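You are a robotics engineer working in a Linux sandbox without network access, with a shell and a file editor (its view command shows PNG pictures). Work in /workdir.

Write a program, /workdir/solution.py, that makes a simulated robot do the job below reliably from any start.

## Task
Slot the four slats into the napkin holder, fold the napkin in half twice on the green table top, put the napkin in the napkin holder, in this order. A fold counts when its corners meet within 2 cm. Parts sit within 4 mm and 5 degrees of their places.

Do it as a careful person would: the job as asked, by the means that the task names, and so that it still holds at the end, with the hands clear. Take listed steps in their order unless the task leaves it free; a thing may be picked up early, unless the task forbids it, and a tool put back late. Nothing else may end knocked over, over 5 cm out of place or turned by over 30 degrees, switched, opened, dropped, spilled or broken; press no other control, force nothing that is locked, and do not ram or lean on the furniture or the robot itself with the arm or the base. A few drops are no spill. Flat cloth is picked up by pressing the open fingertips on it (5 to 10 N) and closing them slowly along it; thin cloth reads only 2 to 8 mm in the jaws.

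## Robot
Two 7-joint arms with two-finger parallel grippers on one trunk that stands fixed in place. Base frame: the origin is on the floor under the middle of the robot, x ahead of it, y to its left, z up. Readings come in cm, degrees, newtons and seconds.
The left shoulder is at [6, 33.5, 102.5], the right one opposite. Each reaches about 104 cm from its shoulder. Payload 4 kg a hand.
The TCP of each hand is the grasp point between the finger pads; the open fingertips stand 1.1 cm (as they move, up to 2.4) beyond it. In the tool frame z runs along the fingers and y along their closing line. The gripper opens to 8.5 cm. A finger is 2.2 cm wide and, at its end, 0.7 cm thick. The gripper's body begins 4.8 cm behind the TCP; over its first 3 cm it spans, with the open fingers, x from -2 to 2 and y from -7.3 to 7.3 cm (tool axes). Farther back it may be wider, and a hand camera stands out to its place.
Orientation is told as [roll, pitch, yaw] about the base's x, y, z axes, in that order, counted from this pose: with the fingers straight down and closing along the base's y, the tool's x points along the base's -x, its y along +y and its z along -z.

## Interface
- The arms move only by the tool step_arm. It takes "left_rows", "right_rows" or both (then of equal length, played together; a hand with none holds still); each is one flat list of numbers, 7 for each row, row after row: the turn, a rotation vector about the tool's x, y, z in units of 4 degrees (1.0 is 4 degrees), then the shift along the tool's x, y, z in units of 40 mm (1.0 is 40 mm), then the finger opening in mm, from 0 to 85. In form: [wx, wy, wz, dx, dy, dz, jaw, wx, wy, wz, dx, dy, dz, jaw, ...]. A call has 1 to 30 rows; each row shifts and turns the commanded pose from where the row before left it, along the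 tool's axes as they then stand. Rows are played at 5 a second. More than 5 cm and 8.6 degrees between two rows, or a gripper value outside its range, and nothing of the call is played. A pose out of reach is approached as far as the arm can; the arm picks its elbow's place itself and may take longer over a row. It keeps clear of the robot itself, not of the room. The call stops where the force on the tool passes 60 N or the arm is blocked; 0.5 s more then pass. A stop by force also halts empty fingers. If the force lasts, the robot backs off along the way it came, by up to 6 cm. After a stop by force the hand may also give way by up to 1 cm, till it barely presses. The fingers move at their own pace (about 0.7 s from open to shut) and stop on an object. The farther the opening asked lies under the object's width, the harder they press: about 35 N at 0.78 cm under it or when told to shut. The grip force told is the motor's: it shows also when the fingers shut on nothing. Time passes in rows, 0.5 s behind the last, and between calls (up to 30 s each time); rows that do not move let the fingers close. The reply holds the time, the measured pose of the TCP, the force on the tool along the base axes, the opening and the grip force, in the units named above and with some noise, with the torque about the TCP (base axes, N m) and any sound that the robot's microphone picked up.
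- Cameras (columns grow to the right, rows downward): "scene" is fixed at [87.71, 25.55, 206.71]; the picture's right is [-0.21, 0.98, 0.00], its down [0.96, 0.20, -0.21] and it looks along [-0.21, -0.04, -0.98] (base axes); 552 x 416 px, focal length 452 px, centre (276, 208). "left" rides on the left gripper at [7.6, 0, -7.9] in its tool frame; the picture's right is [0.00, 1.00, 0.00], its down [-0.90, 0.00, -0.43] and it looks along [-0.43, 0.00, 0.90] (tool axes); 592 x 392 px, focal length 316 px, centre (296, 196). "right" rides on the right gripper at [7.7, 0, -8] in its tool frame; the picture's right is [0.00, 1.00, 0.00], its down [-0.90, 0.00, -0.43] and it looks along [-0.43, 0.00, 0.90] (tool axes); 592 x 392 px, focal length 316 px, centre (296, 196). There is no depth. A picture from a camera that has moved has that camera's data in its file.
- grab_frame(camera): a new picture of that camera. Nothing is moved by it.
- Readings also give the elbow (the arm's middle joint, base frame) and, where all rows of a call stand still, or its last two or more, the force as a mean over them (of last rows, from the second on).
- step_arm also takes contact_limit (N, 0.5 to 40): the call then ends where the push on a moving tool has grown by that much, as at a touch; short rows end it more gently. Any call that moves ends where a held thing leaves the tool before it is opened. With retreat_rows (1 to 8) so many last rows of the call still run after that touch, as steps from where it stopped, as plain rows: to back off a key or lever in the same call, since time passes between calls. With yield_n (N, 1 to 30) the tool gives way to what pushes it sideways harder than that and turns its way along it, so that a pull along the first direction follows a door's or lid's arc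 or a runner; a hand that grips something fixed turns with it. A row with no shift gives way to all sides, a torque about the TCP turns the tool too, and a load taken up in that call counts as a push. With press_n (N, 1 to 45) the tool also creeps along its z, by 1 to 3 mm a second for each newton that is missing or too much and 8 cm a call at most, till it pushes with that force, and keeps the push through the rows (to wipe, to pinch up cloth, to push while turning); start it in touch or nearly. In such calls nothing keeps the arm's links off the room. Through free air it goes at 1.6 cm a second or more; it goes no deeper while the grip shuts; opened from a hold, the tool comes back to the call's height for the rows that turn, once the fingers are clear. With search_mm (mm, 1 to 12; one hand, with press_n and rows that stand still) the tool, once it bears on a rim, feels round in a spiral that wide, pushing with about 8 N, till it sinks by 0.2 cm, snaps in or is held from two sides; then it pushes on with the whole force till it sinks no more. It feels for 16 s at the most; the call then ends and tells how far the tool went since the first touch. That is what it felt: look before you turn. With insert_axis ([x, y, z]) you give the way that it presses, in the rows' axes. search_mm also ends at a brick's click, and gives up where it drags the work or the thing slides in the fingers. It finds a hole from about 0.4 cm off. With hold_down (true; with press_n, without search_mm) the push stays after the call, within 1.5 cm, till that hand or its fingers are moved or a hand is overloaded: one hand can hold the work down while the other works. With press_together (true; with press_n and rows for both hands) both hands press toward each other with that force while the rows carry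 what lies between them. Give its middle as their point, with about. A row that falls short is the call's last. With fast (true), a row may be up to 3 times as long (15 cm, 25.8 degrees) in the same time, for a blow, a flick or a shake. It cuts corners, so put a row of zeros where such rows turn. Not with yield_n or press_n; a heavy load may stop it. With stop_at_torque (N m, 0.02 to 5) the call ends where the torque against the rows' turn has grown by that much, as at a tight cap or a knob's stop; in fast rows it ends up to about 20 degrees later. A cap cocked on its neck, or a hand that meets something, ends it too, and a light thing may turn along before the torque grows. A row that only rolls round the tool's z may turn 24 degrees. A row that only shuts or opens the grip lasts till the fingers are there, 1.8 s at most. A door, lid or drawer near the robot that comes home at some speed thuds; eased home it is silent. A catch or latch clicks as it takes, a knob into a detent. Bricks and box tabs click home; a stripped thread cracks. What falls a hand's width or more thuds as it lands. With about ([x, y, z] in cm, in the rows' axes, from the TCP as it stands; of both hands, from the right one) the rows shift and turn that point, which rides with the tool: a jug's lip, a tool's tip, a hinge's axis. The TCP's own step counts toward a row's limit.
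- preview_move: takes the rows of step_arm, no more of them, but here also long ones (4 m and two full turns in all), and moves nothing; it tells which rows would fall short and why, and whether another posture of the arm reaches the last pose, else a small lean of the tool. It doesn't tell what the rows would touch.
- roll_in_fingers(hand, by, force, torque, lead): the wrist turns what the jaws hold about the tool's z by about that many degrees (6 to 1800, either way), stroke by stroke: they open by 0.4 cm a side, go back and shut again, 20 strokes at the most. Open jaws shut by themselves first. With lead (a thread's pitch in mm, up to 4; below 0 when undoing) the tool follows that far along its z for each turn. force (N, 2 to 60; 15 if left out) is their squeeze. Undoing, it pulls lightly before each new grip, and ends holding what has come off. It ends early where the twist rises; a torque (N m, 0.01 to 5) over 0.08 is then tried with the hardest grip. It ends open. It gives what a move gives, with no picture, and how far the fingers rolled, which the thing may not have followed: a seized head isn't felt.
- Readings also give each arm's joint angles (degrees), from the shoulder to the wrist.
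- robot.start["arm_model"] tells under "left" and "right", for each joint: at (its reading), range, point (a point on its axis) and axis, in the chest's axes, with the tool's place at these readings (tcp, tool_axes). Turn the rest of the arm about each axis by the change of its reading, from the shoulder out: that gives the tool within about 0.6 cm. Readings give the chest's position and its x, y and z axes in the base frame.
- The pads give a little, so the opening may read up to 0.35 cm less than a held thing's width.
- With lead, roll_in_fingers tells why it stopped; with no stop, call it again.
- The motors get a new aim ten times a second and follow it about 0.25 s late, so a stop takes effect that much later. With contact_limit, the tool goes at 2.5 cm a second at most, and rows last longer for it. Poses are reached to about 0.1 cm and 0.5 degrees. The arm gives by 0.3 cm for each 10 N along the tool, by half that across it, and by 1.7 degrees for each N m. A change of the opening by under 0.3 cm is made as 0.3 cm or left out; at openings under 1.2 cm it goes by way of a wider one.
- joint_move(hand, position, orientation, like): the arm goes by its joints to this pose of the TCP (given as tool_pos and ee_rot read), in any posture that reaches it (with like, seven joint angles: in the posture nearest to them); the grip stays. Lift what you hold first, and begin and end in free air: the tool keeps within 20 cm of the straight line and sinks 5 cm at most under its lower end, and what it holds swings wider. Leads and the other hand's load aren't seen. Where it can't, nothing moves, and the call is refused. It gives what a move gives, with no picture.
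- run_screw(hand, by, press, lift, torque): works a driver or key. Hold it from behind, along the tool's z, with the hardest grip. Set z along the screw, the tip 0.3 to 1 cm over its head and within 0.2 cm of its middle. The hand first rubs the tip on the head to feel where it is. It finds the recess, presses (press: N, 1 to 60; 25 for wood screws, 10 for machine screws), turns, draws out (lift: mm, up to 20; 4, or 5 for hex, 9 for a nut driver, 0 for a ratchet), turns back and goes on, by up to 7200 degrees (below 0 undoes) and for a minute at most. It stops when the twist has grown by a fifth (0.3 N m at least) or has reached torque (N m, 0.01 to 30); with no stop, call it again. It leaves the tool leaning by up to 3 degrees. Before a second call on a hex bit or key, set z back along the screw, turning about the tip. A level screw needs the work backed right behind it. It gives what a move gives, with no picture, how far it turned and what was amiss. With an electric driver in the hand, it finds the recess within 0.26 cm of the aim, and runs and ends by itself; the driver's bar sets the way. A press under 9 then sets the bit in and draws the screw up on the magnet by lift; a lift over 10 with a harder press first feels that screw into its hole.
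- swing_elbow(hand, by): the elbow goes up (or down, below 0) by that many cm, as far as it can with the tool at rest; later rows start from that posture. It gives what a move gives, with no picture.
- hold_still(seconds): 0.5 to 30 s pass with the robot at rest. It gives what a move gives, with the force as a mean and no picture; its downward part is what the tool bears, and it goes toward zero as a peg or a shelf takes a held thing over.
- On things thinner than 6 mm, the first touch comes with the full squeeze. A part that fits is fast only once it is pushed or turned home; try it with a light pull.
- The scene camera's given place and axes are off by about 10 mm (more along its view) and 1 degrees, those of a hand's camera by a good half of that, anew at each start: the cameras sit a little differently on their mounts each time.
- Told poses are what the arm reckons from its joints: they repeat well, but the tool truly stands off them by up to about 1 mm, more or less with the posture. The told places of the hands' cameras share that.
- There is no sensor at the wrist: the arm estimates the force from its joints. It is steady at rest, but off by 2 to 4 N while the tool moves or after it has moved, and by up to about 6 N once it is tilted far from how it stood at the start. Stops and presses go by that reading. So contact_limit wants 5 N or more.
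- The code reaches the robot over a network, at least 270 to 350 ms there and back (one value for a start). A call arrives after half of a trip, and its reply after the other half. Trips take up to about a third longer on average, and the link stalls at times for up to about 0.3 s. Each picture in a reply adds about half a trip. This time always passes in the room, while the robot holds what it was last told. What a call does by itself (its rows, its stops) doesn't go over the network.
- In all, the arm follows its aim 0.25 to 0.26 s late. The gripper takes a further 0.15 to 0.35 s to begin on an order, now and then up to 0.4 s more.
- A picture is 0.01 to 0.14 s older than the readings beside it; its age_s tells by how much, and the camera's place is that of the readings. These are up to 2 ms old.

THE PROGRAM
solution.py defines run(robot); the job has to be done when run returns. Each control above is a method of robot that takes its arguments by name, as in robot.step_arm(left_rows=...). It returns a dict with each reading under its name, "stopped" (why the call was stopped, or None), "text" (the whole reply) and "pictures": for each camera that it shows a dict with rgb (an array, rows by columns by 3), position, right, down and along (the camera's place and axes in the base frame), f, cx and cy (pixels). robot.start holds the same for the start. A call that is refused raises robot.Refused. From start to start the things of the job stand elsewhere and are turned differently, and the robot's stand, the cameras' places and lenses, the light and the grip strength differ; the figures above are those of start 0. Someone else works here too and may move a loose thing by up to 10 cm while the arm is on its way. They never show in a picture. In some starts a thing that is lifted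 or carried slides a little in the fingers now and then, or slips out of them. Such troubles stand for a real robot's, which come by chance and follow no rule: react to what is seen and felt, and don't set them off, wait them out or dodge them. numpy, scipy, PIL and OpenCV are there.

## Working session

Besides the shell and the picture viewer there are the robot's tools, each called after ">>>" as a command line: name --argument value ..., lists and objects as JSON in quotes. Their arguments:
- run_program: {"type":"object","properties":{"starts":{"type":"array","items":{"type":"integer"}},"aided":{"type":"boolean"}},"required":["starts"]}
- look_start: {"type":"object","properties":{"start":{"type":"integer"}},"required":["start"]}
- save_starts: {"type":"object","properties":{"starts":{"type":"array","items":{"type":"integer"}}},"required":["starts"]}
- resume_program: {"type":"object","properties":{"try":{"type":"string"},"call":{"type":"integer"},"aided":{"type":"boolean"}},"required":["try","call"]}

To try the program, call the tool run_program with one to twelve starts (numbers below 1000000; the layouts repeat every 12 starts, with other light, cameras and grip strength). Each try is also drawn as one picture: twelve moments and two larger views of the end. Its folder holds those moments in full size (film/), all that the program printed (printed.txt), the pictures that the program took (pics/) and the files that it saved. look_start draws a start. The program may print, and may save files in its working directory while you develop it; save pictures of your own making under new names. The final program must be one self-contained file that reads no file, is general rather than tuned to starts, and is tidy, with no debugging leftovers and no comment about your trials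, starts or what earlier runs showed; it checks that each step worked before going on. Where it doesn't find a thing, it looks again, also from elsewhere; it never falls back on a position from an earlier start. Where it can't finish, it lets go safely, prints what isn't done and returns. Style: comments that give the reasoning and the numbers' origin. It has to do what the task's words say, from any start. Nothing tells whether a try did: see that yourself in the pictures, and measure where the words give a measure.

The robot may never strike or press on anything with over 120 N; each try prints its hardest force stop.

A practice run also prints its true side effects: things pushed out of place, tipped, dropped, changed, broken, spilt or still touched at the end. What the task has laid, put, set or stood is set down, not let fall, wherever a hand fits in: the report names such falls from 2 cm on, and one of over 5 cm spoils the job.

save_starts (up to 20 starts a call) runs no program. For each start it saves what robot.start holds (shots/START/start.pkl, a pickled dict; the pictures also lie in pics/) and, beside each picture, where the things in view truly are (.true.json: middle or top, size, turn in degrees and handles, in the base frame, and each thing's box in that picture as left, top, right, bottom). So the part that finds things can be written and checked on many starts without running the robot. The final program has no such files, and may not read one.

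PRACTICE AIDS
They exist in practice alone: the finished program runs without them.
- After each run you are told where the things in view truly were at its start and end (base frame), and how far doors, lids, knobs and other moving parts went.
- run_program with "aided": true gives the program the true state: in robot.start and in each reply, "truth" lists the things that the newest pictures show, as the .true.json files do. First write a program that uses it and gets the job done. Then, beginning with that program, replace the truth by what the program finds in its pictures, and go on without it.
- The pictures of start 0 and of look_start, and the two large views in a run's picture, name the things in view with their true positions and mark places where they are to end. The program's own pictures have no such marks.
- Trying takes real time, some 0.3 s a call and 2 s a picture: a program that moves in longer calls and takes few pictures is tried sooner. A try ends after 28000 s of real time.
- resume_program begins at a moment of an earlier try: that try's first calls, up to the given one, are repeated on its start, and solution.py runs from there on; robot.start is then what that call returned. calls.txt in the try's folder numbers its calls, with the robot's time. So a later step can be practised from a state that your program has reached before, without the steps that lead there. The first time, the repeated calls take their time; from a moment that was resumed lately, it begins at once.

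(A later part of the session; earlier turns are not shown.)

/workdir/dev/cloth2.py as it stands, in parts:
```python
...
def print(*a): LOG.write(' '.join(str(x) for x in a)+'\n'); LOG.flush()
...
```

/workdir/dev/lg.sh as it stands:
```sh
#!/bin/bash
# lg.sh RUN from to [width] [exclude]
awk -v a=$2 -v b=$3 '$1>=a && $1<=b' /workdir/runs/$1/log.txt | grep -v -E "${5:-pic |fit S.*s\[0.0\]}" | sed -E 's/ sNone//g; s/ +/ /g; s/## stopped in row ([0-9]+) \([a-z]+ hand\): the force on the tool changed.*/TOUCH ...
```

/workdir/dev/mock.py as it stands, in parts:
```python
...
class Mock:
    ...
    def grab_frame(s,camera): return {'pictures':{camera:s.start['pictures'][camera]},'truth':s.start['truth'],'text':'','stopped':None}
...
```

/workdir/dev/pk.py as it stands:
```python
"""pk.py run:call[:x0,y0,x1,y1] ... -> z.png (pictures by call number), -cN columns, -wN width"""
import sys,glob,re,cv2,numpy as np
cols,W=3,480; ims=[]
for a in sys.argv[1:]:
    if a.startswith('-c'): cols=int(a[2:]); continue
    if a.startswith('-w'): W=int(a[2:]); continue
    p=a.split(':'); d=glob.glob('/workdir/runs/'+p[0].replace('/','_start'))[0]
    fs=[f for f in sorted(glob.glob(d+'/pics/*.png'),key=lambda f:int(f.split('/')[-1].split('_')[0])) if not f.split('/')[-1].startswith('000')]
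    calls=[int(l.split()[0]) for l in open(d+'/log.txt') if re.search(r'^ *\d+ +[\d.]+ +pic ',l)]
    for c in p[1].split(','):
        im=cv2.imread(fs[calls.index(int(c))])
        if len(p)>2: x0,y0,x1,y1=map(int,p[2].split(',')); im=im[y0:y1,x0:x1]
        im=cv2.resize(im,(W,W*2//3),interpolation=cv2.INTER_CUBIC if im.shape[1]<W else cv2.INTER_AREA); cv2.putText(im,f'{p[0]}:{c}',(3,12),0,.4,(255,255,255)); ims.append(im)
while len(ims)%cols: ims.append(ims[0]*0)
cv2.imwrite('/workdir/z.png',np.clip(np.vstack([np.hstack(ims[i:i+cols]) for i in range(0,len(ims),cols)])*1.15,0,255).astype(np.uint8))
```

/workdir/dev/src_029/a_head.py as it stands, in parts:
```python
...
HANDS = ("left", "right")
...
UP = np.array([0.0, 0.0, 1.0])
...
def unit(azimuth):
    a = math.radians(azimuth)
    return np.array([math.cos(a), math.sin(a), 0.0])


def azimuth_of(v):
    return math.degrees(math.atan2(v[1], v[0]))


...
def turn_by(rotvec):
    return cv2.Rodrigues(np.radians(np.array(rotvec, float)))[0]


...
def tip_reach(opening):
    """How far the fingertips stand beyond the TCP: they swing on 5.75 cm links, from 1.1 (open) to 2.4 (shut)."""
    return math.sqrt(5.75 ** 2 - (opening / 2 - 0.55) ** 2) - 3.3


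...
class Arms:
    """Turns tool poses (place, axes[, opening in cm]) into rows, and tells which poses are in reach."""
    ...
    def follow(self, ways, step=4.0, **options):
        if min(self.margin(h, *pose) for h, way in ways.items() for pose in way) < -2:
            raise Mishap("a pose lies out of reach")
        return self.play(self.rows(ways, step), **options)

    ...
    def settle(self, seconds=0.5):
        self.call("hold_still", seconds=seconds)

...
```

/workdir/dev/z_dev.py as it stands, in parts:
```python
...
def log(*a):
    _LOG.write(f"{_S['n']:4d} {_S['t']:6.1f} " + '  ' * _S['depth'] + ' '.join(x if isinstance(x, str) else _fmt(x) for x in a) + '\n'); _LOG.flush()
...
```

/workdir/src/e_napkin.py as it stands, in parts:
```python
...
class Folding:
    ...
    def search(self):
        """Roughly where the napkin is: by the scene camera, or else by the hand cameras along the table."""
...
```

```bash
cd /workdir; python dev/cs.py '034*' | grep -E "==|fold_over|put_away|!!" | grep -v bed | cut -c1-150; dev/lg.sh 034_start32 55 125 230 "fit S|fit H|rim |lane" | cut -c1-210 | grep -E "pic left|corner|>|survey O|LAY"
```

```text
== 034_start24
   88 fold_over [0.0,0.2] [0.3,-0.4] top 75.7 s[33.2,17.1] t1.4 f0.91
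== 034_start25
   87 fold_over [0.2,0.1] [0.4,-0.2] top 75.7 s[33.1,16.9] t0.8 f0.92
== 034_start26
   87 fold_over [0.0,0.2] [0.3,-0.5] top 75.8 s[33.3,16.9] t1.5 f0.92
== 034_start27
   87 fold_over [0.2,0.2] [0.5,0.0] top 75.7 s[33.0,16.9] t0.5 f0.92
== 034_start28
   87 fold_over [0.3,0.0] [0.5,-0.2] top 75.6 s[33.1,17.0] t0.9 f0.91
== 034_start29
   86 fold_over [0.0,0.1] [0.2,-0.7] top 75.7 s[33.2,17.1] t0.7 f0.92
== 034_start30
   87 fold_over [0.1,0.2] [0.4,-0.5] top 75.7 s[33.2,17.1] t0.6 f0.91
== 034_start31
   87 fold_over [0.0,0.1] [0.4,-0.2] top 75.8 s[33.3,16.9] t1.4 f0.91
== 034_start32
   87 fold_over [-0.2,0.3] [0.1,-0.6] top 75.9 s[33.1,16.9] t1.8 f0.92
== 034_start33
   88 fold_over [0.1,0.0] [0.4,-0.4] top 75.7 s[33.2,17.0] t0.5 f0.92
== 034_start34
   87 fold_over [0.4,0.1] [0.7,0.3] top 75.8 s[33.2,16.7] t1.9 f0.91
== 034_start35
   87 fold_over [-0.2,0.6] [0.2,-0.4] top 75.9 s[33.2,16.9] t1.8 f0.91
 58 136.5 pic left N[[62.8,42.1,80.0],[62.2,10.0,80.6],[55.7,9.2,74.1],[56.0,41.6,74.1]] top80.6
 58 136.5 corner left [57.34, 41.53, 73.87] [55.89, 41.48, 73.87]
 60 138.2 corner right [57.37, 9.72, 73.87] [55.72, 8.97, 73.87]
 62 144.3 > survey [15.62, 0.74, 0.0]
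 66 154.3 pic left N[[56.1,41.3,74.1],[56.0,9.3,74.2],[55.4,9.2,74.1],[56.5,41.5,74.1]] top75.9
 66 154.3 < survey O m[63.3,24.9] s[17.1,33.2] t-0.4 f0.92 c[[56.4,41.3],[55.4,9.2],[71.6,8.5],[71.8,41.1]]
 67 154.3 > arrange -89.65
 74 171.6 > survey [19.14, -4.29, 0.0]
 77 177.0 pic left N[[85.5,28.1,74.1],[54.1,28.8,74.2],[54.0,29.4,74.1],[85.7,27.8,74.1]] top75.9
 77 177.0 < survey O m[69.4,21.1] s[33.3,16.6] t-1.4 f0.92 c[[53.8,29.3],[52.8,13.5],[85.7,13.0],[85.5,27.9]]
 78 177.0 > fold_over
 84 190.5 > survey [13.93, -4.55, 0.0]
 87 195.7 pic left N[[80.0,28.9,74.1],[48.0,27.9,74.0],[47.9,28.5,73.6],[80.2,28.6,74.1]] top75.9
 87 195.7 < survey O m[63.8,21.2] s[33.1,16.9] t1.8 f0.92 c[[47.9,28.5],[47.8,12.5],[80.6,13.7],[80.2,28.4]]
 95 218.2 pic left N[[66.9,29.5,74.1],[60.0,27.6,82.8],[59.9,28.3,82.7],[67.0,29.2,74.1]] top82.8
 95 218.2 corner left [66.35, 28.51, 73.87] [66.85, 29.41, 73.87]
 97 220.0 corner right [66.37, 12.52, 73.87] [67.92, 13.17, 73.87]
 100 224.3 pic left N[[66.8,29.6,74.1],[64.3,28.8,77.7],[64.3,29.5,77.6],[66.9,29.2,74.1]] top77.7
 100 224.3 corner left [66.85, 27.41, 73.87] [66.65, 29.41, 73.87]
 102 226.1 corner right [67.92, 15.17, 73.87] [67.12, 16.27, 73.87]
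 104 231.6 > survey [8.25, -4.38, 0.0]
 108 240.9 pic left N[[66.8,29.0,74.1],[67.3,28.1,74.3],[60.8,28.9,76.0],[66.8,28.6,74.1]] top77.4
 108 240.9 < survey O m[58.6,21.9] s[16.7,17.3] t-4.9 f0.89 c[[51.1,31.0],[50.8,15.0],[66.1,14.0],[67.3,28.1]]
 109 240.9 > arrange -175.08
 116 262.1 > survey [12.53, 1.07, 0.0]
 119 269.6 pic left N[[54.6,18.6,74.1],[54.0,19.5,74.3],[60.7,18.9,75.2],[54.6,19.1,74.1]] top77.3
 119 269.6 < survey O m[62.5,26.4] s[17.0,16.7] t-3.5 f0.91 c[[54.8,34.1],[53.9,19.8],[70.3,17.8],[70.2,33.9]]
```

```bash
cd /workdir; python dev/pk.py -c3 -w520 034/32:95,100,102; cp z.png /tmp/a.png; python dev/pk.py -c3 -w520 034/32:87,108,119:200,40,440,200; python -c "
import cv2,numpy as np; cv2.imwrite('/workdir/z.png',np.vstack([cv2.imread('/tmp/a.png'),cv2.imread('/workdir/z.png')]))"; dev/lg.sh 034_start32 93 105 230 "pic" | cut -c1-200
```

```text
 93 216.9 mv 4 l[59.94,26.75,83.09][90,0,-25] F[-0.8,0.2,1.9] w0.22 j[-22,55,-70] r[60.0,14.16,82.99][90,-1,10] F[1.7,0.9,-0.6] w0.22 j[-6,72,54]
 95 218.2 corner left [66.35, 28.51, 73.87] [66.85, 29.41, 73.87]
 97 220.0 corner right [66.37, 12.52, 73.87] [67.92, 13.17, 73.87]
 98 223.1 mv 9 l[64.3,27.92,78.0][90,0,-25] F[0.8,-1.8,1.2] w0.22 j[-22,56,-69] r[65.25,15.16,77.99][90,2,12] F[1.2,2.9,-0.9] w0.22 j[-6,71,56]
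 100 224.3 corner left [66.85, 27.41, 73.87] [66.65, 29.41, 73.87]
 102 226.1 corner right [67.92, 15.17, 73.87] [67.12, 16.27, 73.87]
 103 228.1 mv 4 l[64.18,27.92,77.67][90,0,-25] F[0.7,-1.1,4.6] w0.22 j[-22,54,-69] r[64.35,15.14,77.55][90,2,12] F[1.7,2.7,1.7] w0.22 j[-6,69,56]
 104 231.6 mv 13 l[59.81,27.87,84.26][90,0,-25] F[2.2,0.7,0.2] w4.39 j[-21,56,-70] r[60.22,15.25,84.11][90,0,10] F[1.0,2.1,-0.7] w4.43 j[-5,75,53]
 104 231.6 < fold_over [8.25, -4.38, 0.0]
 104 231.6 > survey [8.25, -4.38, 0.0]
 105 236.3 mv 19 r[38.87,-55.51,99.61][-50,0,0] F[1.7,-0.1,-0.7] w8.53 j[-13,68,-1]
```

View /workdir/z.png

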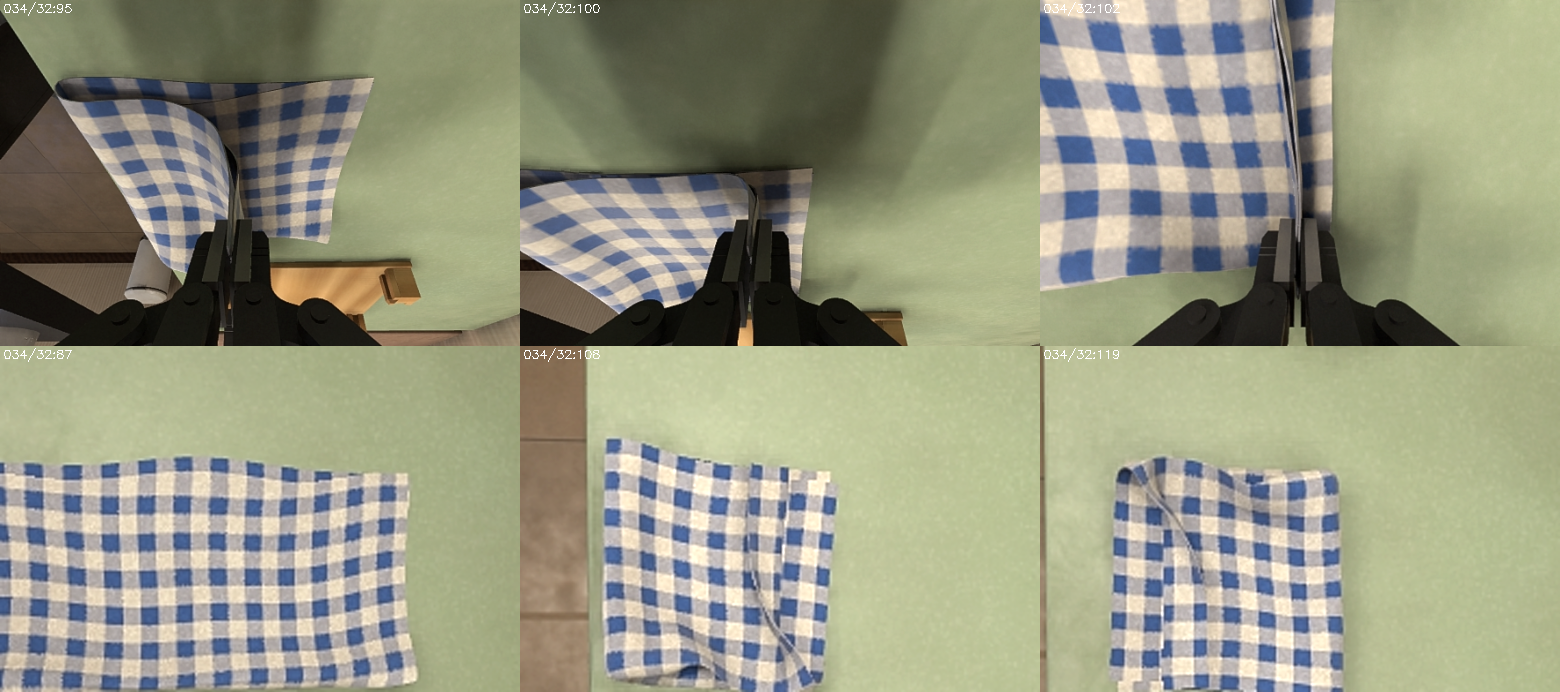

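```bash
cd /workdir; ls runs/028_start12 dev | tr '\n' ' '; for r in 023 024 025 026 027 028; do f=$(ls -d runs/${r}_* | head -1); echo "== $r"; grep -h variant runs/${r}_*/log.txt | cut -c13-150 | sort -u | head -12; done; ls /tmp/*.py | tr '\n' ' '
```

```text
dev: base0.py base1.py build.sh c3.py c4.py cl.py cloth1.py cloth2.py cs.py dbg.py drop.py dry.py e10.py e11.py e12.py e13.py e14.py e15.py e16.py e9.py e_old.py e_old2.py ev.sh f2.py fd.py fo.py hem.py kin.py lay.py lg.sh lib.py m1.py mc.py mm.py mock.py mont.py pa.py pk.py reach.py rs.py sh.py src_029 sum.sh sum2.py t1.py tb.py tc.py tr.py v1.py var.py var0.py z_dev.py  runs/028_start12: calls.txt film film.png log.txt pics printed.txt rec.pkl solution.py == 023
variant 2 {PATH2:[[2.50, -1.50], [3.50, 0.30], [9, 1.80], [15, 5], [20, 10], [25, 17.65]]}
variant 3 {PATH2:[[2.50, -1.50], [3.50, 0.30], [9, 1.80], [15, 5], [20, 10], [25, 17.65]], PATH1:[[2.50, -1.50], [3.50, 0.30], [9, 1.80], 
variant 4 {PATH2:[[2.50, -1], [3, 0.50], [11, 1.50], [18, 4.50], [23, 9], [26, 15] ..7]}
variant 5 {PATH2:[[2.50, -1], [3, 0.50], [11, 1.50], [18, 4.50], [23, 9], [26, 15] ..7], PATH1:[[2.50, -1], [3, 0.50], [11, 1.50], [18, 4.
variant 8 {}
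== 024
variant 0 None
variant 1 None
variant 7 None
variant 9 None
== 025
variant 0 None
variant 1 None
variant 7 None
variant 9 None
== 026
variant 0 {K:0}
variant 1 {K:2}
variant 7 {K:4}
variant 9 {K:1}
== 027
variant 0 None
variant 1 {FAR:15.50}
variant 7 None
variant 9 {FAR:15.50}
== 028
variant 0 None
variant 1 None
variant 2 None
variant 4 None
variant 7 None
variant 9 None
/tmp/a.py /tmp/b.py /tmp/c.py /tmp/c1.py /tmp/d.py /tmp/e.py /tmp/e1.py /tmp/e2.py /tmp/f.py /tmp/g.py /tmp/h.py /tmp/i.py /tmp/j.py /tmp/k.py /tmp/mk1.py /tmp/nap.py /tmp/nap2.py /tmp/rim.py /tmp/t.py /tmp/t2.py /tmp/t3.py /tmp/t4.py /tmp/t5.py /tmp/t6.py /tmp/t7.py /tmp/t8.py 
```

```bash
cd /workdir; for r in 024 025 026 027; do f=$(ls -d runs/${r}_* | head -1); echo "== $r"; awk '/def fold_over/,/def put_away/' $f/solution.py | grep -v '^ *"""' | tail -22 | cut -c1-190; done | grep -v "^$" | head -90
```

```text
== 024
== 025
== 026
== 027
        bench.go({h: [pose(h, key) for key in keys[1:]] for h in HANDS})
        ways = {}
        for hand in HANDS:
            expected = np.array([far, hem.corners[hand][1], 0])
            corner = self.bottom_corner(hand, expected, 1)
            log("corner", hand, self.rim.world(expected), corner is not None and self.rim.world(corner))
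            corner = expected if corner is None else corner
            goal = np.array([corner[0] - hem.BITE[0] + hem.corners[hand][0], lane + corner[1] - expected[1], 0.9]) + self.AIM2[hand]
            goal = np.r_[goal, self.END_LEAN / 5]
            via = goal + [-1.1, 0, 2.7, 0]
            ways[hand] = [pose(hand, key) for key in [*np.linspace(keys[-1], via, 5)[1:], *np.linspace(via, goal, 5)[1:]]]
        bench.go(ways)
        self.peek()
        ways = {}
        for hand in HANDS:
            place, turned = arms.pose(hand)
            ways[hand] = [(place - turned[:, 1] * opening / 2 + self.rim.axes[:, 0] * ahead + UP * up, turned, opening)
                          for opening, ahead, up in [(1.6, 0, 0)] * 4 + [(2.6, 0, 0), (3.6, 0, 0), (4.4, 0, 0), (4.4, 0, 0), (4.4, 0.7, 0.4), (4.4, 1.4, 0.8), (4.4, 1.4, 2), (4.4, -2, 7)]]
        bench.go(ways)
        self.survey(np.array([far - 8, lane, 0]))
    def put_away(self):
```

```bash
cd /workdir; for r in 024 025 026; do f=$(ls -d runs/${r}_* | head -1); echo "== $r"; grep -n -E "opening|still|RELEASE|release" $f/solution.py | awk -F: '$1>1000' | cut -c1-230 | tail -14; done
```

```text
== 024
1001:        self.release(hand)
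1003:    def release(self, hand):
1013:        self.release(hand)
1015:    def turn_up(self, hand, grip, slat, opening, places):
1031:        grip = self.take(hand, grip, slat, opening)
1070:        """After a mishap: the hands come up, and a slat still held is set down on clear table."""
1147:    def tips(self, point, axes, opening=0.0):
1150:        return self.rim.world(point) - axes[:, 2] * tip_reach(opening), axes, opening
1224:        def pose(hand, x, z, opening):
1227:            return self.tips(hem.middle + hem.BITE + hem.offset[hand] + [x, 0, z] + axes[:, 1] * opening / 2, axes, opening)
1412:            elif name != 'hold_still': log('@@', name, k, r['text'][:0])
== 025
1003:    def release(self, hand):
1013:        self.release(hand)
1015:    def turn_up(self, hand, grip, slat, opening, places):
1031:        grip = self.take(hand, grip, slat, opening)
1070:        """After a mishap: the hands come up, and a slat still held is set down on clear table."""
1147:    def tips(self, point, axes, opening=0.0):
1150:        return self.rim.world(point) - axes[:, 2] * tip_reach(opening), axes, opening
1224:        def pose(hand, x, z, opening):
1227:            return self.tips(hem.middle + hem.BITE + hem.offset[hand] + [x, 0, z] + axes[:, 1] * opening / 2, axes, opening)
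1281:            ways[hand] = [(place + turned[:, 1] * opening / 2 - self.rim.axes[:, 0] * back + UP * up, turned, opening)
1282:                          for opening, back, up in [(1.6, 0, 0)] * 4 + [(2.6, 1, 0), (3.6, 2, 0), (4.6, 3, 0), (5, 4, 0), (5, 6, 1), (5, 5, 9)]]
1318:        bench.go({h: [(place + axes[:, 1] * 0.4 - axes[:, 2] * up, axes, opening)
1319:                      for opening, up in [(1.6, 0)] * 3 + [(2.6, 0.3), (3.6, 0.6), (3.6, 0.9), (3.6, 1.2), (4.2, 2), (5, 3), (6, 4), (6, 8), (6, 14)]]
1412:            elif name != 'hold_still': log('@@', name, k, r['text'][:0])
== 026
1015:    def turn_up(self, hand, grip, slat, opening, places):
1031:        grip = self.take(hand, grip, slat, opening)
1070:        """After a mishap: the hands come up, and a slat still held is set down on clear table."""
1147:    def tips(self, point, axes, opening=0.0):
1150:        return self.rim.world(point) - axes[:, 2] * tip_reach(opening), axes, opening
1224:        def pose(hand, x, z, opening):
1227:            return self.tips(hem.middle + hem.BITE + hem.offset[hand] + [x, 0, z] + axes[:, 1] * opening / 2, axes, opening)
1281:            ways[hand] = [(place + turned[:, 1] * opening / 2 - self.rim.axes[:, 0] * back + UP * up, turned, opening)
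1282:                          for opening, back, up in [(1.6, 0, 0)] * 4 + [(2.6, 1, 0), (3.6, 2, 0), (4.6, 3, 0), (5, 4, 0), (5, 6, 1), (5, 5, 9)]]
1318:        bench.go({h: [(place + axes[:, 1] * 0.4 - axes[:, 2] * up, axes, opening)
1319:                      for opening, up in [(1.6, 0)] * 3 + [(2.6, 0.3), (3.6, 0.6), (3.6, 0.9), (3.6, 1.2), (4.2, 2), (5, 3), (6, 4), (6, 8), (6, 14)]]
1412:            elif name != 'hold_still': log('@@', name, k, r['text'][:0])
1494:        ways[hand] = [(place + turned[:, 1] * opening / 2 - self.rim.axes[:, 0] * back + UP * up, turned, opening)
1495:                      for opening, back, up in [(1.6, 0, 0)] * 4 + [(2.6, 1, 0), (3.6, 2, 0), (4.6, 3, 0), (5, 4, 0), (5, 6, 1), (5, 5, 9)]]
```

```bash
cd /workdir; cat > dev/rs.py <<'E'
"""rs.py 'parts' : resume test; parts = [((dx left, dx right), still, [(opening, ahead, up[, lean change])...]), ...]"""
import sys
open('/workdir/solution.py','w').write(open('/workdir/src/a_head.py').read()+f'''
PARTS={sys.argv[1]}
def run(robot):
    arms=Arms(robot); arms.jaw=dict(left=0.0,right=0.0)
    arms.settle()
    P={{h:arms.pose(h) for h in HANDS}}; tip={{h:p+a[:,2]*tip_reach(0) for h,(p,a) in P.items()}}
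    ahead=unit(azimuth_of(P['left'][1][:,1])); ahead=ahead*np.sign(ahead[0]); left=np.cross(UP,ahead)
    def show(r):
        N=np.array([x['own_corners'] for x in r['truth'] if x['name']=='napkin'][0]); d=N-tip['left']
        print('x',(d@ahead).round(1),'y',(d@left).round(1),'z',N[:,2],'gap %.1f'%max(np.linalg.norm(a-b) for a in N for b in N),r['stopped'] or '')
    for dx,still,part in PARTS:
        def pose(h,o,x,z,l=0):
            a=turn_by(-left*l)@P[h][1]
            return tip[h]+ahead*(x+dx[h=='right']-still*o/2)+UP*z-a[:,2]*tip_reach(o),a,o
        arms.follow({{h:[pose(h,*s) for s in part] for h in HANDS}}); show(arms.reading)
        robot.grab_frame(camera='right'); robot.grab_frame(camera='left')
''')
E
python dev/rs.py '[((-0.1,-0.9),0,[(0,0,0),(0,0,-0.3),(0,0,-0.6)]),((-0.1,-0.9),-1,[(1.6,0,-0.6)]*4+[(2.6,0,-0.6),(3.6,0,-0.5),(4.4,0,-0.4),(4.4,0,-0.4)]),((-0.1,-0.9),-1,[(4.4,0.5,0),(4.4,1,0.5),(4.4,1,1.6),(4.4,-2,6.6)])]'
```

```text
(no output)
```

>>> resume_program --try "034_start32" --call 102 --aided true

```text
start 32: the program ran to its end; ended at 236 s after 10 calls; force stops 0; side effects: none; picture: runs/035_start32/film.png
truly, at the start (base frame, cm): napkin holder middle [66.6, -6.0, 76.1], turned -89.0 degrees; side slat middle [64.2, 56.7, 76.6], turned -113.0 degrees; side slat middle [67.4, 55.3, 76.6], turned -113.0 degrees; side slat middle [70.5, 54.0, 76.6], turned -113.0 degrees; side slat middle [73.6, 52.7, 76.6], turned -113.0 degrees; napkin middle [74.4, 24.8, 74.0], its own corners [[57.2, 40.8, 74.1], [58.5, 8.6, 74.1], [90.8, 9.3, 74.1], [89.4, 41.5, 74.1]], 100% lying open; green table top top [79.8, 25.0, 74.0], turned -90.0 degrees; napkin holder top [66.6, -6.0, 75.0], turned -89.0 degrees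; slotted block middle [68.9, 54.7, 74.9], turned -113.0 degrees
truly, at the end (base frame, cm): napkin holder middle [66.6, -6.0, 76.1], turned -89.0 degrees; side slat middle [64.2, 56.7, 76.6], turned -113.0 degrees; side slat middle [67.4, 55.3, 76.6], turned -113.0 degrees; side slat middle [70.5, 54.0, 76.6], turned -113.0 degrees; side slat middle [73.6, 52.7, 76.6], turned -113.0 degrees; napkin middle [59.7, 21.7, 74.4], its own corners [[66.9, 29.5, 74.1], [67.8, 29.0, 74.2], [67.5, 29.4, 74.2], [66.9, 29.0, 74.1]], 27% lying open; green table top top [79.8, 25.0, 74.0], turned -90.0 degrees; napkin holder top [66.6, -6.0, 75.0], turned -89.0 degrees; slotted block middle [68.9, 54.7, 74.9], turned -113.0 degrees
x [2.5 0.  0.  2.5] y [2.6 1.9 2.6 2.2] z [74.1 77.3 77.2 74.1] gap 4.1 
x [2.6 3.5 3.2 2.6] y [2.6 2.1 2.5 2.1] z [74.1 74.2 74.2 74.1] gap 1.0 
x [2.6 3.5 3.2 2.6] y [2.6 2.1 2.5 2.1] z [74.1 74.2 74.2 74.1] gap 1.0
```

```bash
cd /workdir; python dev/rs.py '[((-0.1,-0.9),0,[(0,0,0),(0,0,-0.3),(0,0,-0.6)]),((-0.1,-0.9),1,[(1.6,0,-0.6)]*4+[(2.6,0,-0.6),(3.6,0,-0.5),(4.4,0,-0.4),(4.4,0,-0.4)]),((-0.1,-0.9),1,[(4.4,0.7,0),(4.4,1.4,0.4),(4.4,1.4,1.6),(4.4,-2,6.6)])]'
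```

```text
(no output)
```

>>> resume_program --try "034_start32" --call 102 --aided true

```text
start 32: the program ran to its end; ended at 236 s after 10 calls; force stops 0; side effects: none; picture: runs/036_start32/film.png
truly, at the start (base frame, cm): napkin holder middle [66.6, -6.0, 76.1], turned -89.0 degrees; side slat middle [64.2, 56.7, 76.6], turned -113.0 degrees; side slat middle [67.4, 55.3, 76.6], turned -113.0 degrees; side slat middle [70.5, 54.0, 76.6], turned -113.0 degrees; side slat middle [73.6, 52.7, 76.6], turned -113.0 degrees; napkin middle [74.4, 24.8, 74.0], its own corners [[57.2, 40.8, 74.1], [58.5, 8.6, 74.1], [90.8, 9.3, 74.1], [89.4, 41.5, 74.1]], 100% lying open; green table top top [79.8, 25.0, 74.0], turned -90.0 degrees; napkin holder top [66.6, -6.0, 75.0], turned -89.0 degrees; slotted block middle [68.9, 54.7, 74.9], turned -113.0 degrees
truly, at the end (base frame, cm): napkin holder middle [66.6, -6.0, 76.1], turned -89.0 degrees; side slat middle [64.2, 56.7, 76.6], turned -113.0 degrees; side slat middle [67.4, 55.3, 76.6], turned -113.0 degrees; side slat middle [70.5, 54.0, 76.6], turned -113.0 degrees; side slat middle [73.6, 52.7, 76.6], turned -113.0 degrees; napkin middle [58.7, 21.7, 74.5], its own corners [[66.8, 29.1, 74.1], [67.3, 28.2, 74.3], [60.7, 29.0, 75.8], [66.8, 28.7, 74.1]], 26% lying open; green table top top [79.8, 25.0, 74.0], turned -90.0 degrees; napkin holder top [66.6, -6.0, 75.0], turned -89.0 degrees; slotted block middle [68.9, 54.7, 74.9], turned -113.0 degrees
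x [2.5 0.  0.  2.5] y [2.5 1.8 2.5 2.1] z [74.1 77.3 77.2 74.1] gap 4.1 
x [ 2.5 -0.3 -3.8  2.5] y [2.1 1.1 2.1 1.7] z [74.1 77.7 75.1 74.1] gap 6.4 
x [ 2.5  3.  -3.6  2.5] y [2.1 1.3 2.  1.7] z [74.1 74.3 75.9 74.1] gap 6.8
```

```bash
cd /workdir; python dev/rs.py '[((-1.5,-2.3),0,[(0,0.7,0),(0,0,0),(0,0,-0.3),(0,0,-0.6)]),((-1.5,-2.3),-1,[(1.6,0,-0.6)]*4+[(2.6,0,-0.6),(3.6,0,-0.5),(4.4,0,-0.4),(4.4,0,-0.4)]),((-1.5,-2.3),-1,[(4.4,0.5,0),(4.4,1,0.5),(4.4,1,1.6),(4.4,-2,6.6)])]'
```

```text
(no output)
```

>>> resume_program --try "034_start32" --call 102 --aided true

```text
start 32: the program ran to its end; ended at 236 s after 10 calls; force stops 0; side effects: none; picture: runs/037_start32/film.png
truly, at the start (base frame, cm): napkin holder middle [66.6, -6.0, 76.1], turned -89.0 degrees; side slat middle [64.2, 56.7, 76.6], turned -113.0 degrees; side slat middle [67.4, 55.3, 76.6], turned -113.0 degrees; side slat middle [70.5, 54.0, 76.6], turned -113.0 degrees; side slat middle [73.6, 52.7, 76.6], turned -113.0 degrees; napkin middle [74.4, 24.8, 74.0], its own corners [[57.2, 40.8, 74.1], [58.5, 8.6, 74.1], [90.8, 9.3, 74.1], [89.4, 41.5, 74.1]], 100% lying open; green table top top [79.8, 25.0, 74.0], turned -90.0 degrees; napkin holder top [66.6, -6.0, 75.0], turned -89.0 degrees; slotted block middle [68.9, 54.7, 74.9], turned -113.0 degrees
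truly, at the end (base frame, cm): napkin holder middle [66.6, -6.0, 76.1], turned -89.0 degrees; side slat middle [64.2, 56.7, 76.6], turned -113.0 degrees; side slat middle [67.4, 55.3, 76.6], turned -113.0 degrees; side slat middle [70.5, 54.0, 76.6], turned -113.0 degrees; side slat middle [73.6, 52.7, 76.6], turned -113.0 degrees; napkin middle [58.4, 21.8, 74.4], its own corners [[65.7, 29.4, 74.1], [66.4, 29.0, 74.2], [66.2, 29.5, 74.2], [65.7, 29.0, 74.1]], 28% lying open; green table top top [79.8, 25.0, 74.0], turned -90.0 degrees; napkin holder top [66.6, -6.0, 75.0], turned -89.0 degrees; slotted block middle [68.9, 54.7, 74.9], turned -113.0 degrees
x [ 1.3 -1.4 -1.5  1.4] y [2.4 1.8 2.5 2. ] z [74.1 77.3 77.2 74.1] gap 4.3 
x [1.4 2.1 1.8 1.4] y [2.4 1.9 2.4 2. ] z [74.1 74.2 74.2 74.1] gap 0.9 
x [1.4 2.1 1.9 1.4] y [2.4 2.  2.5 2. ] z [74.1 74.2 74.2 74.1] gap 0.8
```

```bash
cd /workdir; cat > dev/fo.py <<'E'
"""fold_over trace: fo.py runglob..."""
import sys,glob,re,json,numpy as np
f=lambda a:'('+','.join('%4.1f'%x for x in a)+')'
G=[]
for d in sorted(sum((glob.glob(f'/workdir/runs/{a}') for a in sys.argv[1:]),[])):
    L=open(d+'/log.txt').read().split('\n')
    idx=[i for i,l in enumerate(L) if '> fold_over' in l]
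    if not idx: continue
    L=L[idx[-1]:]; c=[i for i,l in enumerate(L) if ' corner ' in l]
    e=[i for i,l in enumerate(L) if '< survey' in l and c and i>c[0]]
    if not e: continue
    Ns=[]; mv=[]
    for l in L[c[0]-3:e[0]]:
        m=re.search(r'N(\[\[.*?\]\]) top([\d.]+)',l)
        if m and 'pic left' in l: Ns.append(np.array(json.loads(m[1]))); top=m[2]
        m=re.search(r' mv \d+ l(\[.*?\]).* r(\[.*?\])\[',l)
        if m: mv.append(np.array([json.loads(m[1]),json.loads(m[2])]))
    N=Ns[-1]; B=[n[[0,3]].mean(0)[:2] for n in Ns]; T=N[[1,2]].mean(0)[:2]
    g=max(np.linalg.norm(a-b) for a in N for b in N)
    if g<4 and np.ptp(N[:,2])<3: G.append([*(T-B[-1]),g])
    print(d.split('/')[-1][:3],d[-2:],'B moves',*[f(b-B[0]) for b in B[1:]],'last mv',f((mv[-2]-mv[-3])[:,0]) if len(mv)>2 else '','T-B',f(T-B[-1]),'inB',f((N[0]-N[3])[:2]),'inT',f((N[1]-N[2])[:2]),'max%.1f'%g,top)
G=np.array(G); print('mean',G.mean(0).round(2),'sd',G.std(0).round(2))
E
python dev/fo.py '030*' '034*'
```

```text
030 24 B moves ( 0.3,-0.1) ( 0.8,-0.2) ( 0.8,-0.9) last mv ( 0.5,-0.2) T-B (-0.2, 0.2) inB ( 0.8,-0.9) inT ( 0.1, 0.1) max1.2 77.7
030 26 B moves ( 0.0, 0.1) ( 0.0, 0.1) (-0.2,-0.6) last mv (-0.1,-0.1) T-B ( 0.2,-1.0) inB ( 0.0, 0.6) inT ( 0.4, 0.1) max1.3 76.8
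030 27 B moves ( 0.4, 0.0) ( 0.7,-0.0) ( 0.8,-0.9) last mv ( 0.3,-0.2) T-B (-0.6, 0.1) inB ( 0.0, 0.3) inT ( 0.2,-0.4) max0.8 76.7
030 28 B moves ( 0.2,-0.1) ( 0.4,-0.1) ( 0.2,-0.6) last mv ( 0.2,-0.5) T-B (-0.5, 0.1) inB ( 0.4,-0.2) inT ( 0.1, 0.1) max1.2 77.2
030 29 B moves ( 0.4, 0.0) ( 0.5, 0.0) (-0.0,-0.2) last mv ( 0.1,-0.2) T-B (-0.2,-0.3) inB ( 0.3, 0.0) inT ( 0.1, 0.0) max0.6 76.6
030 30 B moves ( 0.0, 0.0) ( 0.0,-0.0) (-0.0,-0.0) last mv (-0.1,-0.5) T-B (-0.3, 0.0) inB ( 0.1, 0.2) inT ( 0.2, 0.0) max1.4 78.1
030 31 B moves ( 0.6,-0.2) ( 1.1,-0.3) ( 1.3,-1.8) last mv ( 0.5,-0.4) T-B (-0.5,-0.1) inB ( 0.8,-0.6) inT ( 0.8,-0.2) max1.4 77.9
030 32 B moves (-0.1, 0.2) (-0.2, 0.0) (-0.8,-0.1) last mv (-0.1,-1.1) T-B ( 0.5,-0.7) inB (-0.3, 0.7) inT ( 0.5,-0.6) max1.6 77.1
030 33 B moves ( 0.1, 0.0) ( 0.1, 0.0) ( 0.0,-0.8) last mv ( 0.1,-0.2) T-B ( 0.2,-0.5) inB ( 0.2, 0.3) inT ( 0.2,-0.1) max0.7 76.7
030 34 B moves (-0.4, 0.2) (-0.7, 0.4) (-1.2, 0.4) last mv (-0.3,-0.6) T-B ( 0.2, 0.0) inB ( 0.1, 0.6) inT ( 0.8,-0.2) max1.5 76.1Traceback (most recent call last):
  File "/workdir/dev/fo.py", line 18, in <module>
    N=Ns[-1]; B=[n[[0,3]].mean(0)[:2] for n in Ns]; T=N[[1,2]].mean(0)[:2]
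      ~~^^^^
IndexError: list index out of range
```

```bash
cd /workdir; cat > dev/f1.py <<'E'
"""fold 1 trace"""
import sys,glob,re,json,numpy as np
f=lambda a:'('+','.join('%4.1f'%x for x in a)+')'
X=[]
for d in sorted(sum((glob.glob(f'/workdir/runs/{a}') for a in sys.argv[1:]),[])):
    L=open(d+'/log.txt').read().split('\n')
    idx=[i for i,l in enumerate(L) if l.endswith('> fold')]
    if not idx: continue
    L=L[idx[-1]:]; c=[i for i,l in enumerate(L) if ' corner ' in l][:2]
    e=[i for i,l in enumerate(L) if '< survey' in l and c and i>c[0]]
    if not e: continue
    def N(i):
        while 'N[[' not in L[i]: i-=1
        return np.array(json.loads(re.search(r'N(\[\[.*?\]\]) top',L[i])[1]))
    s=max(i for i in range(c[0]) if '< survey' in L[i]); seen=np.array(json.loads(re.search(r' c(\[\[.*\]\])',L[s])[1]))
    try: se=np.array([np.diff([json.loads(x) for x in re.findall(r'\[[^\]]*\]',L[i])],axis=0)[0,:2] for i in c])
    except Exception: continue
    N0,N1,N2=N(s),N(c[0]),N(e[0])
    if N1[:,2].max()<77: continue
    top=sorted(np.argsort(-N1[:,2])[:2],key=lambda i:-N1[i,1]); bot=sorted(np.argsort(N1[:,2])[:2],key=lambda i:-N1[i,1])
    r=(N2[top]-N2[bot])[:,:2]; bm=(N2[bot]-N1[bot])[:,:2]; hov=(N1[top]-N1[bot])[:,1]
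    X.append([*se.mean(0),*r.mean(0),hov.mean()])
    print(d.split('/')[-1][:3],d[-2:],'err',f((seen[:2]-N0[top,:2]).ravel()),'skew',f((N0[bot]-N0[top])[:,1]),'seen-exp',f(se.ravel()),'hov y',f(hov),'Bmove',f(bm.ravel()),'T-B',f(r.ravel()))
X=np.array(X); print(X.mean(0).round(2),X.std(0).round(2)); print(np.corrcoef(X.T).round(2))
E
python dev/f1.py '029*' '030*' '034*' | cut -c1-200
```

```text
029 25 err ( 0.2,-0.5, 0.0, 0.1) skew (-0.5,-0.5) seen-exp (-0.0, 0.2,-0.6,-0.4) hov y ( 0.1, 0.6) Bmove ( 0.2, 0.0,-0.1, 0.0) T-B ( 0.0, 0.4, 0.0, 0.7)
029 27 err ( 0.0,-0.5, 0.2,-0.1) skew (-1.0,-0.9) seen-exp ( 0.0,-0.1,-0.1,-0.6) hov y ( 0.5, 1.1) Bmove ( 0.2, 0.0, 0.0, 0.0) T-B (-0.4, 0.1, 0.4, 0.4)
029 28 err ( 0.2,-0.6, 0.0,-0.2) skew (-0.1, 0.0) seen-exp ( 0.3, 0.7,-0.8, 0.3) hov y (-0.4, 0.2) Bmove ( 0.1, 0.0, 0.1, 0.0) T-B ( 0.0, 0.4,-0.4, 0.9)
029 29 err ( 0.2,-0.5, 0.0, 0.0) skew (-0.6,-0.4) seen-exp ( 0.9, 0.2,-0.1,-0.2) hov y (-0.1, 0.6) Bmove ( 0.1,-0.1,-0.2, 0.0) T-B (-0.3, 0.2, 0.1, 0.6)
029 30 err ( 0.2,-0.4, 0.0, 0.2) skew (-0.7,-0.7) seen-exp ( 0.4, 0.2, 0.0,-0.6) hov y ( 0.3, 0.8) Bmove ( 0.2, 0.0,-0.1, 0.0) T-B (-0.7,-0.2, 0.6, 0.2)
029 32 err ( 0.1,-0.4,-0.1, 0.1) skew (-0.2, 0.0) seen-exp ( 0.0, 0.3,-0.6,-0.2) hov y (-0.1, 0.4) Bmove ( 0.4,-0.1, 0.2, 0.0) T-B (-0.7, 0.0, 0.0, 0.3)
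029 33 err ( 0.3,-0.3, 0.1, 0.1) skew (-0.4,-0.2) seen-exp ( 0.1, 0.1,-0.6,-0.0) hov y ( 0.2, 0.4) Bmove ( 0.1,-0.1,-0.4,-0.1) T-B (-0.1, 0.3, 0.0, 0.7)
029 34 err ( 0.5,-0.3, 0.6, 0.1) skew (-0.9,-0.8) seen-exp (-0.1,-0.7, 0.2,-1.3) hov y ( 1.2, 1.5) Bmove ( 0.2,-0.2,-0.5,-0.2) T-B (-0.5, 0.2, 0.4, 0.3)
030 24 err ( 0.2,-0.4, 0.0, 0.0) skew ( 0.5, 0.5) seen-exp (-0.1, 0.9,-0.8, 0.4) hov y (-0.4, 0.1) Bmove ( 0.0, 0.0, 0.0,-0.1) T-B ( 1.0, 0.7,-0.4, 1.1)
030 26 err ( 0.3,-0.2,-0.1, 0.1) skew (-0.8,-0.7) seen-exp (-1.0,-0.4,-1.2,-0.7) hov y ( 0.5, 1.0) Bmove ( 0.1,-0.1,-0.1, 0.0) T-B (-0.4, 0.0, 0.4, 0.3)
030 27 err ( 0.2,-0.4,-0.1, 0.1) skew (-0.6,-0.5) seen-exp (-0.4, 0.0,-0.6,-0.5) hov y ( 0.3, 0.8) Bmove ( 0.2, 0.0, 0.0, 0.1) T-B (-0.2, 0.0, 0.6, 0.3)
030 28 err ( 0.1,-0.6, 0.0,-0.1) skew (-0.2,-0.1) seen-exp ( 0.0, 0.8,-0.8, 0.3) hov y (-0.4, 0.2) Bmove ( 0.0, 0.0, 0.0,-0.1) T-B ( 0.8, 0.6,-0.1, 0.9)
030 29 err ( 0.3,-0.4,-0.1, 0.0) skew (-0.7,-0.5) seen-exp (-0.2,-0.3,-0.2,-0.7) hov y ( 0.7, 1.1) Bmove ( 0.1, 0.0,-0.2,-0.1) T-B ( 0.0, 0.3, 0.4, 0.7)
030 30 err ( 0.3,-0.3, 0.0, 0.2) skew (-0.7,-0.6) seen-exp (-0.1, 0.1, 0.1,-0.4) hov y ( 0.0, 0.8) Bmove ( 0.1, 0.0, 0.0, 0.0) T-B (-0.1,-0.1, 0.0, 0.5)
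030 31 err ( 0.1,-0.3, 0.0, 0.2) skew (-0.1, 0.1) seen-exp (-0.1, 0.7,-0.9, 0.0) hov y ( 0.2, 0.1) Bmove ( 0.0, 0.0, 0.0, 0.0) T-B ( 0.6, 0.8,-0.4, 1.0)
030 32 err ( 0.0,-0.4, 0.0, 0.0) skew (-0.6,-0.7) seen-exp (-1.2,-0.0,-1.3,-0.8) hov y ( 0.4, 0.7) Bmove ( 0.5,-0.1,-0.5, 0.0) T-B (-0.7,-0.4, 1.0,-0.1)
030 33 err ( 0.1,-0.4,-0.1, 0.1) skew (-0.5,-0.4) seen-exp (-0.6,-0.1,-1.0,-0.3) hov y ( 0.2, 0.7) Bmove ( 0.2, 0.0,-0.1, 0.0) T-B (-0.2,-0.1, 0.3, 0.4)
030 34 err ( 0.2,-0.4, 0.5, 0.0) skew (-0.7,-0.8) seen-exp ( 0.1, 0.1, 0.1,-0.6) hov y ( 0.4, 0.8) Bmove ( 0.2, 0.0,-0.3,-0.1) T-B (-0.3, 0.0,-0.1, 0.4)
030 35 err (-15.6,56.0,-15.9,24.8) skew ( 0.0, 0.2) seen-exp (-0.7,-0.2,-1.0,-1.0) hov y ( 0.0,-0.2) Bmove ( 0.0, 0.0, 0.0, 0.0) T-B ( 0.0, 0.0,-0.2,-0.2)
034 24 err ( 0.2,-0.3, 0.0, 0.1) skew (-0.3, 0.0) seen-exp (-0.5, 0.0,-1.2,-0.5) hov y ( 0.3, 0.7) Bmove ( 0.2, 0.0,-0.4, 0.0) T-B (-0.2, 0.1, 0.6, 0.3)
034 25 err ( 0.2,-0.3,-0.1, 0.2) skew (-0.3,-0.3) seen-exp (-1.0,-0.1,-1.4,-0.7) hov y ( 0.4, 0.9) Bmove ( 0.2,-0.1,-0.2, 0.0) T-B (-0.1, 0.2, 0.2, 0.5)
034 26 err ( 0.0,-0.4, 0.0, 0.1) skew (-0.6,-0.5) seen-exp (-1.4,-0.2,-1.4,-0.8) hov y ( 0.5, 1.0) Bmove ( 0.2,-0.1,-0.3,-0.1) T-B (-0.3, 0.0, 0.5, 0.3)
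034 27 err ( 0.2,-0.5, 0.0,-0.1) skew (-0.5,-0.5) seen-exp (-0.3, 0.3,-0.8,-0.1) hov y ( 0.0, 0.7) Bmove ( 0.1, 0.1, 0.0, 0.0) T-B (-0.2, 0.2, 0.0, 0.6)
034 28 err ( 0.3,-0.6, 0.2,-0.1) skew (-0.5,-0.4) seen-exp (-0.8, 0.2,-1.2,-0.2) hov y ( 0.2, 0.7) Bmove ( 0.1, 0.0,-0.1, 0.0) T-B (-0.1, 0.2, 0.2, 0.6)
034 29 err ( 0.2,-0.4, 0.0, 0.0) skew (-0.5,-0.4) seen-exp (-0.4, 0.0,-1.0,-0.4) hov y ( 0.3, 0.7) Bmove ( 0.1,-0.1,-0.1, 0.0) T-B (-0.1, 0.0, 0.8, 0.2)
034 30 err ( 0.1,-0.3, 0.0, 0.1) skew (-0.6,-0.8) seen-exp (-1.2, 0.1,-1.6,-0.7) hov y ( 0.3, 0.6) Bmove ( 0.5,-0.1,-0.2,-0.1) T-B (-0.2, 0.2, 0.5, 0.5)
034 31 err ( 0.2,-0.3, 0.0, 0.1) skew ( 0.0, 0.1) seen-exp ( 0.1, 0.7,-0.9, 0.2) hov y (-0.3, 0.0) Bmove ( 0.0, 0.0, 0.0,-0.1) T-B (-0.1,-0.1, 0.2, 0.4)
034 32 err ( 0.1,-0.5, 0.0, 0.0) skew (-0.7,-0.7) seen-exp (-1.5,-0.1,-1.6,-0.8) hov y ( 0.5, 0.8) Bmove ( 0.5,-0.1,-0.3, 0.0) T-B (-0.4,-0.2, 0.6, 0.1)
034 33 err ( 0.1,-0.4,-0.1, 0.1) skew (-0.5,-0.4) seen-exp (-0.5,-0.1,-0.9,-0.5) hov y ( 0.3, 0.8) Bmove ( 0.1, 0.0,-0.2,-0.1) T-B ( 0.0, 0.0, 0.5, 0.5)
034 34 err ( 0.5,-0.4, 0.7,-0.1) skew (-0.4,-0.3) seen-exp (-0.4, 0.0,-0.3,-0.4) hov y ( 1.0, 1.1) Bmove ( 0.1, 0.0, 0.0, 0.0) T-B (-0.1, 0.4,-0.4, 0.7)
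034 35 err ( 0.5,-0.4, 0.1, 0.1) skew (-0.6,-0.5) seen-exp (-0.1, 0.1,-0.8,-0.5) hov y ( 0.3, 0.8) Bmove ( 0.2,-0.1,-0.1, 0.0) T-B (-0.7,-0.1, 0.3, 0.2)
[-0.55 -0.15  0.03  0.3   0.45] [0.49 0.36 0.17 0.27 0.35]
[[ 1.    0.24 -0.39  0.28 -0.04]
 [ 0.24  1.    0.08  0.62 -0.79]
 [-0.39  0.08  1.    0.14 -0.07]
 [ 0.28  0.62  0.14  1.   -0.29]
 [-0.04 -0.79 -0.07 -0.29  1.  ]]
```

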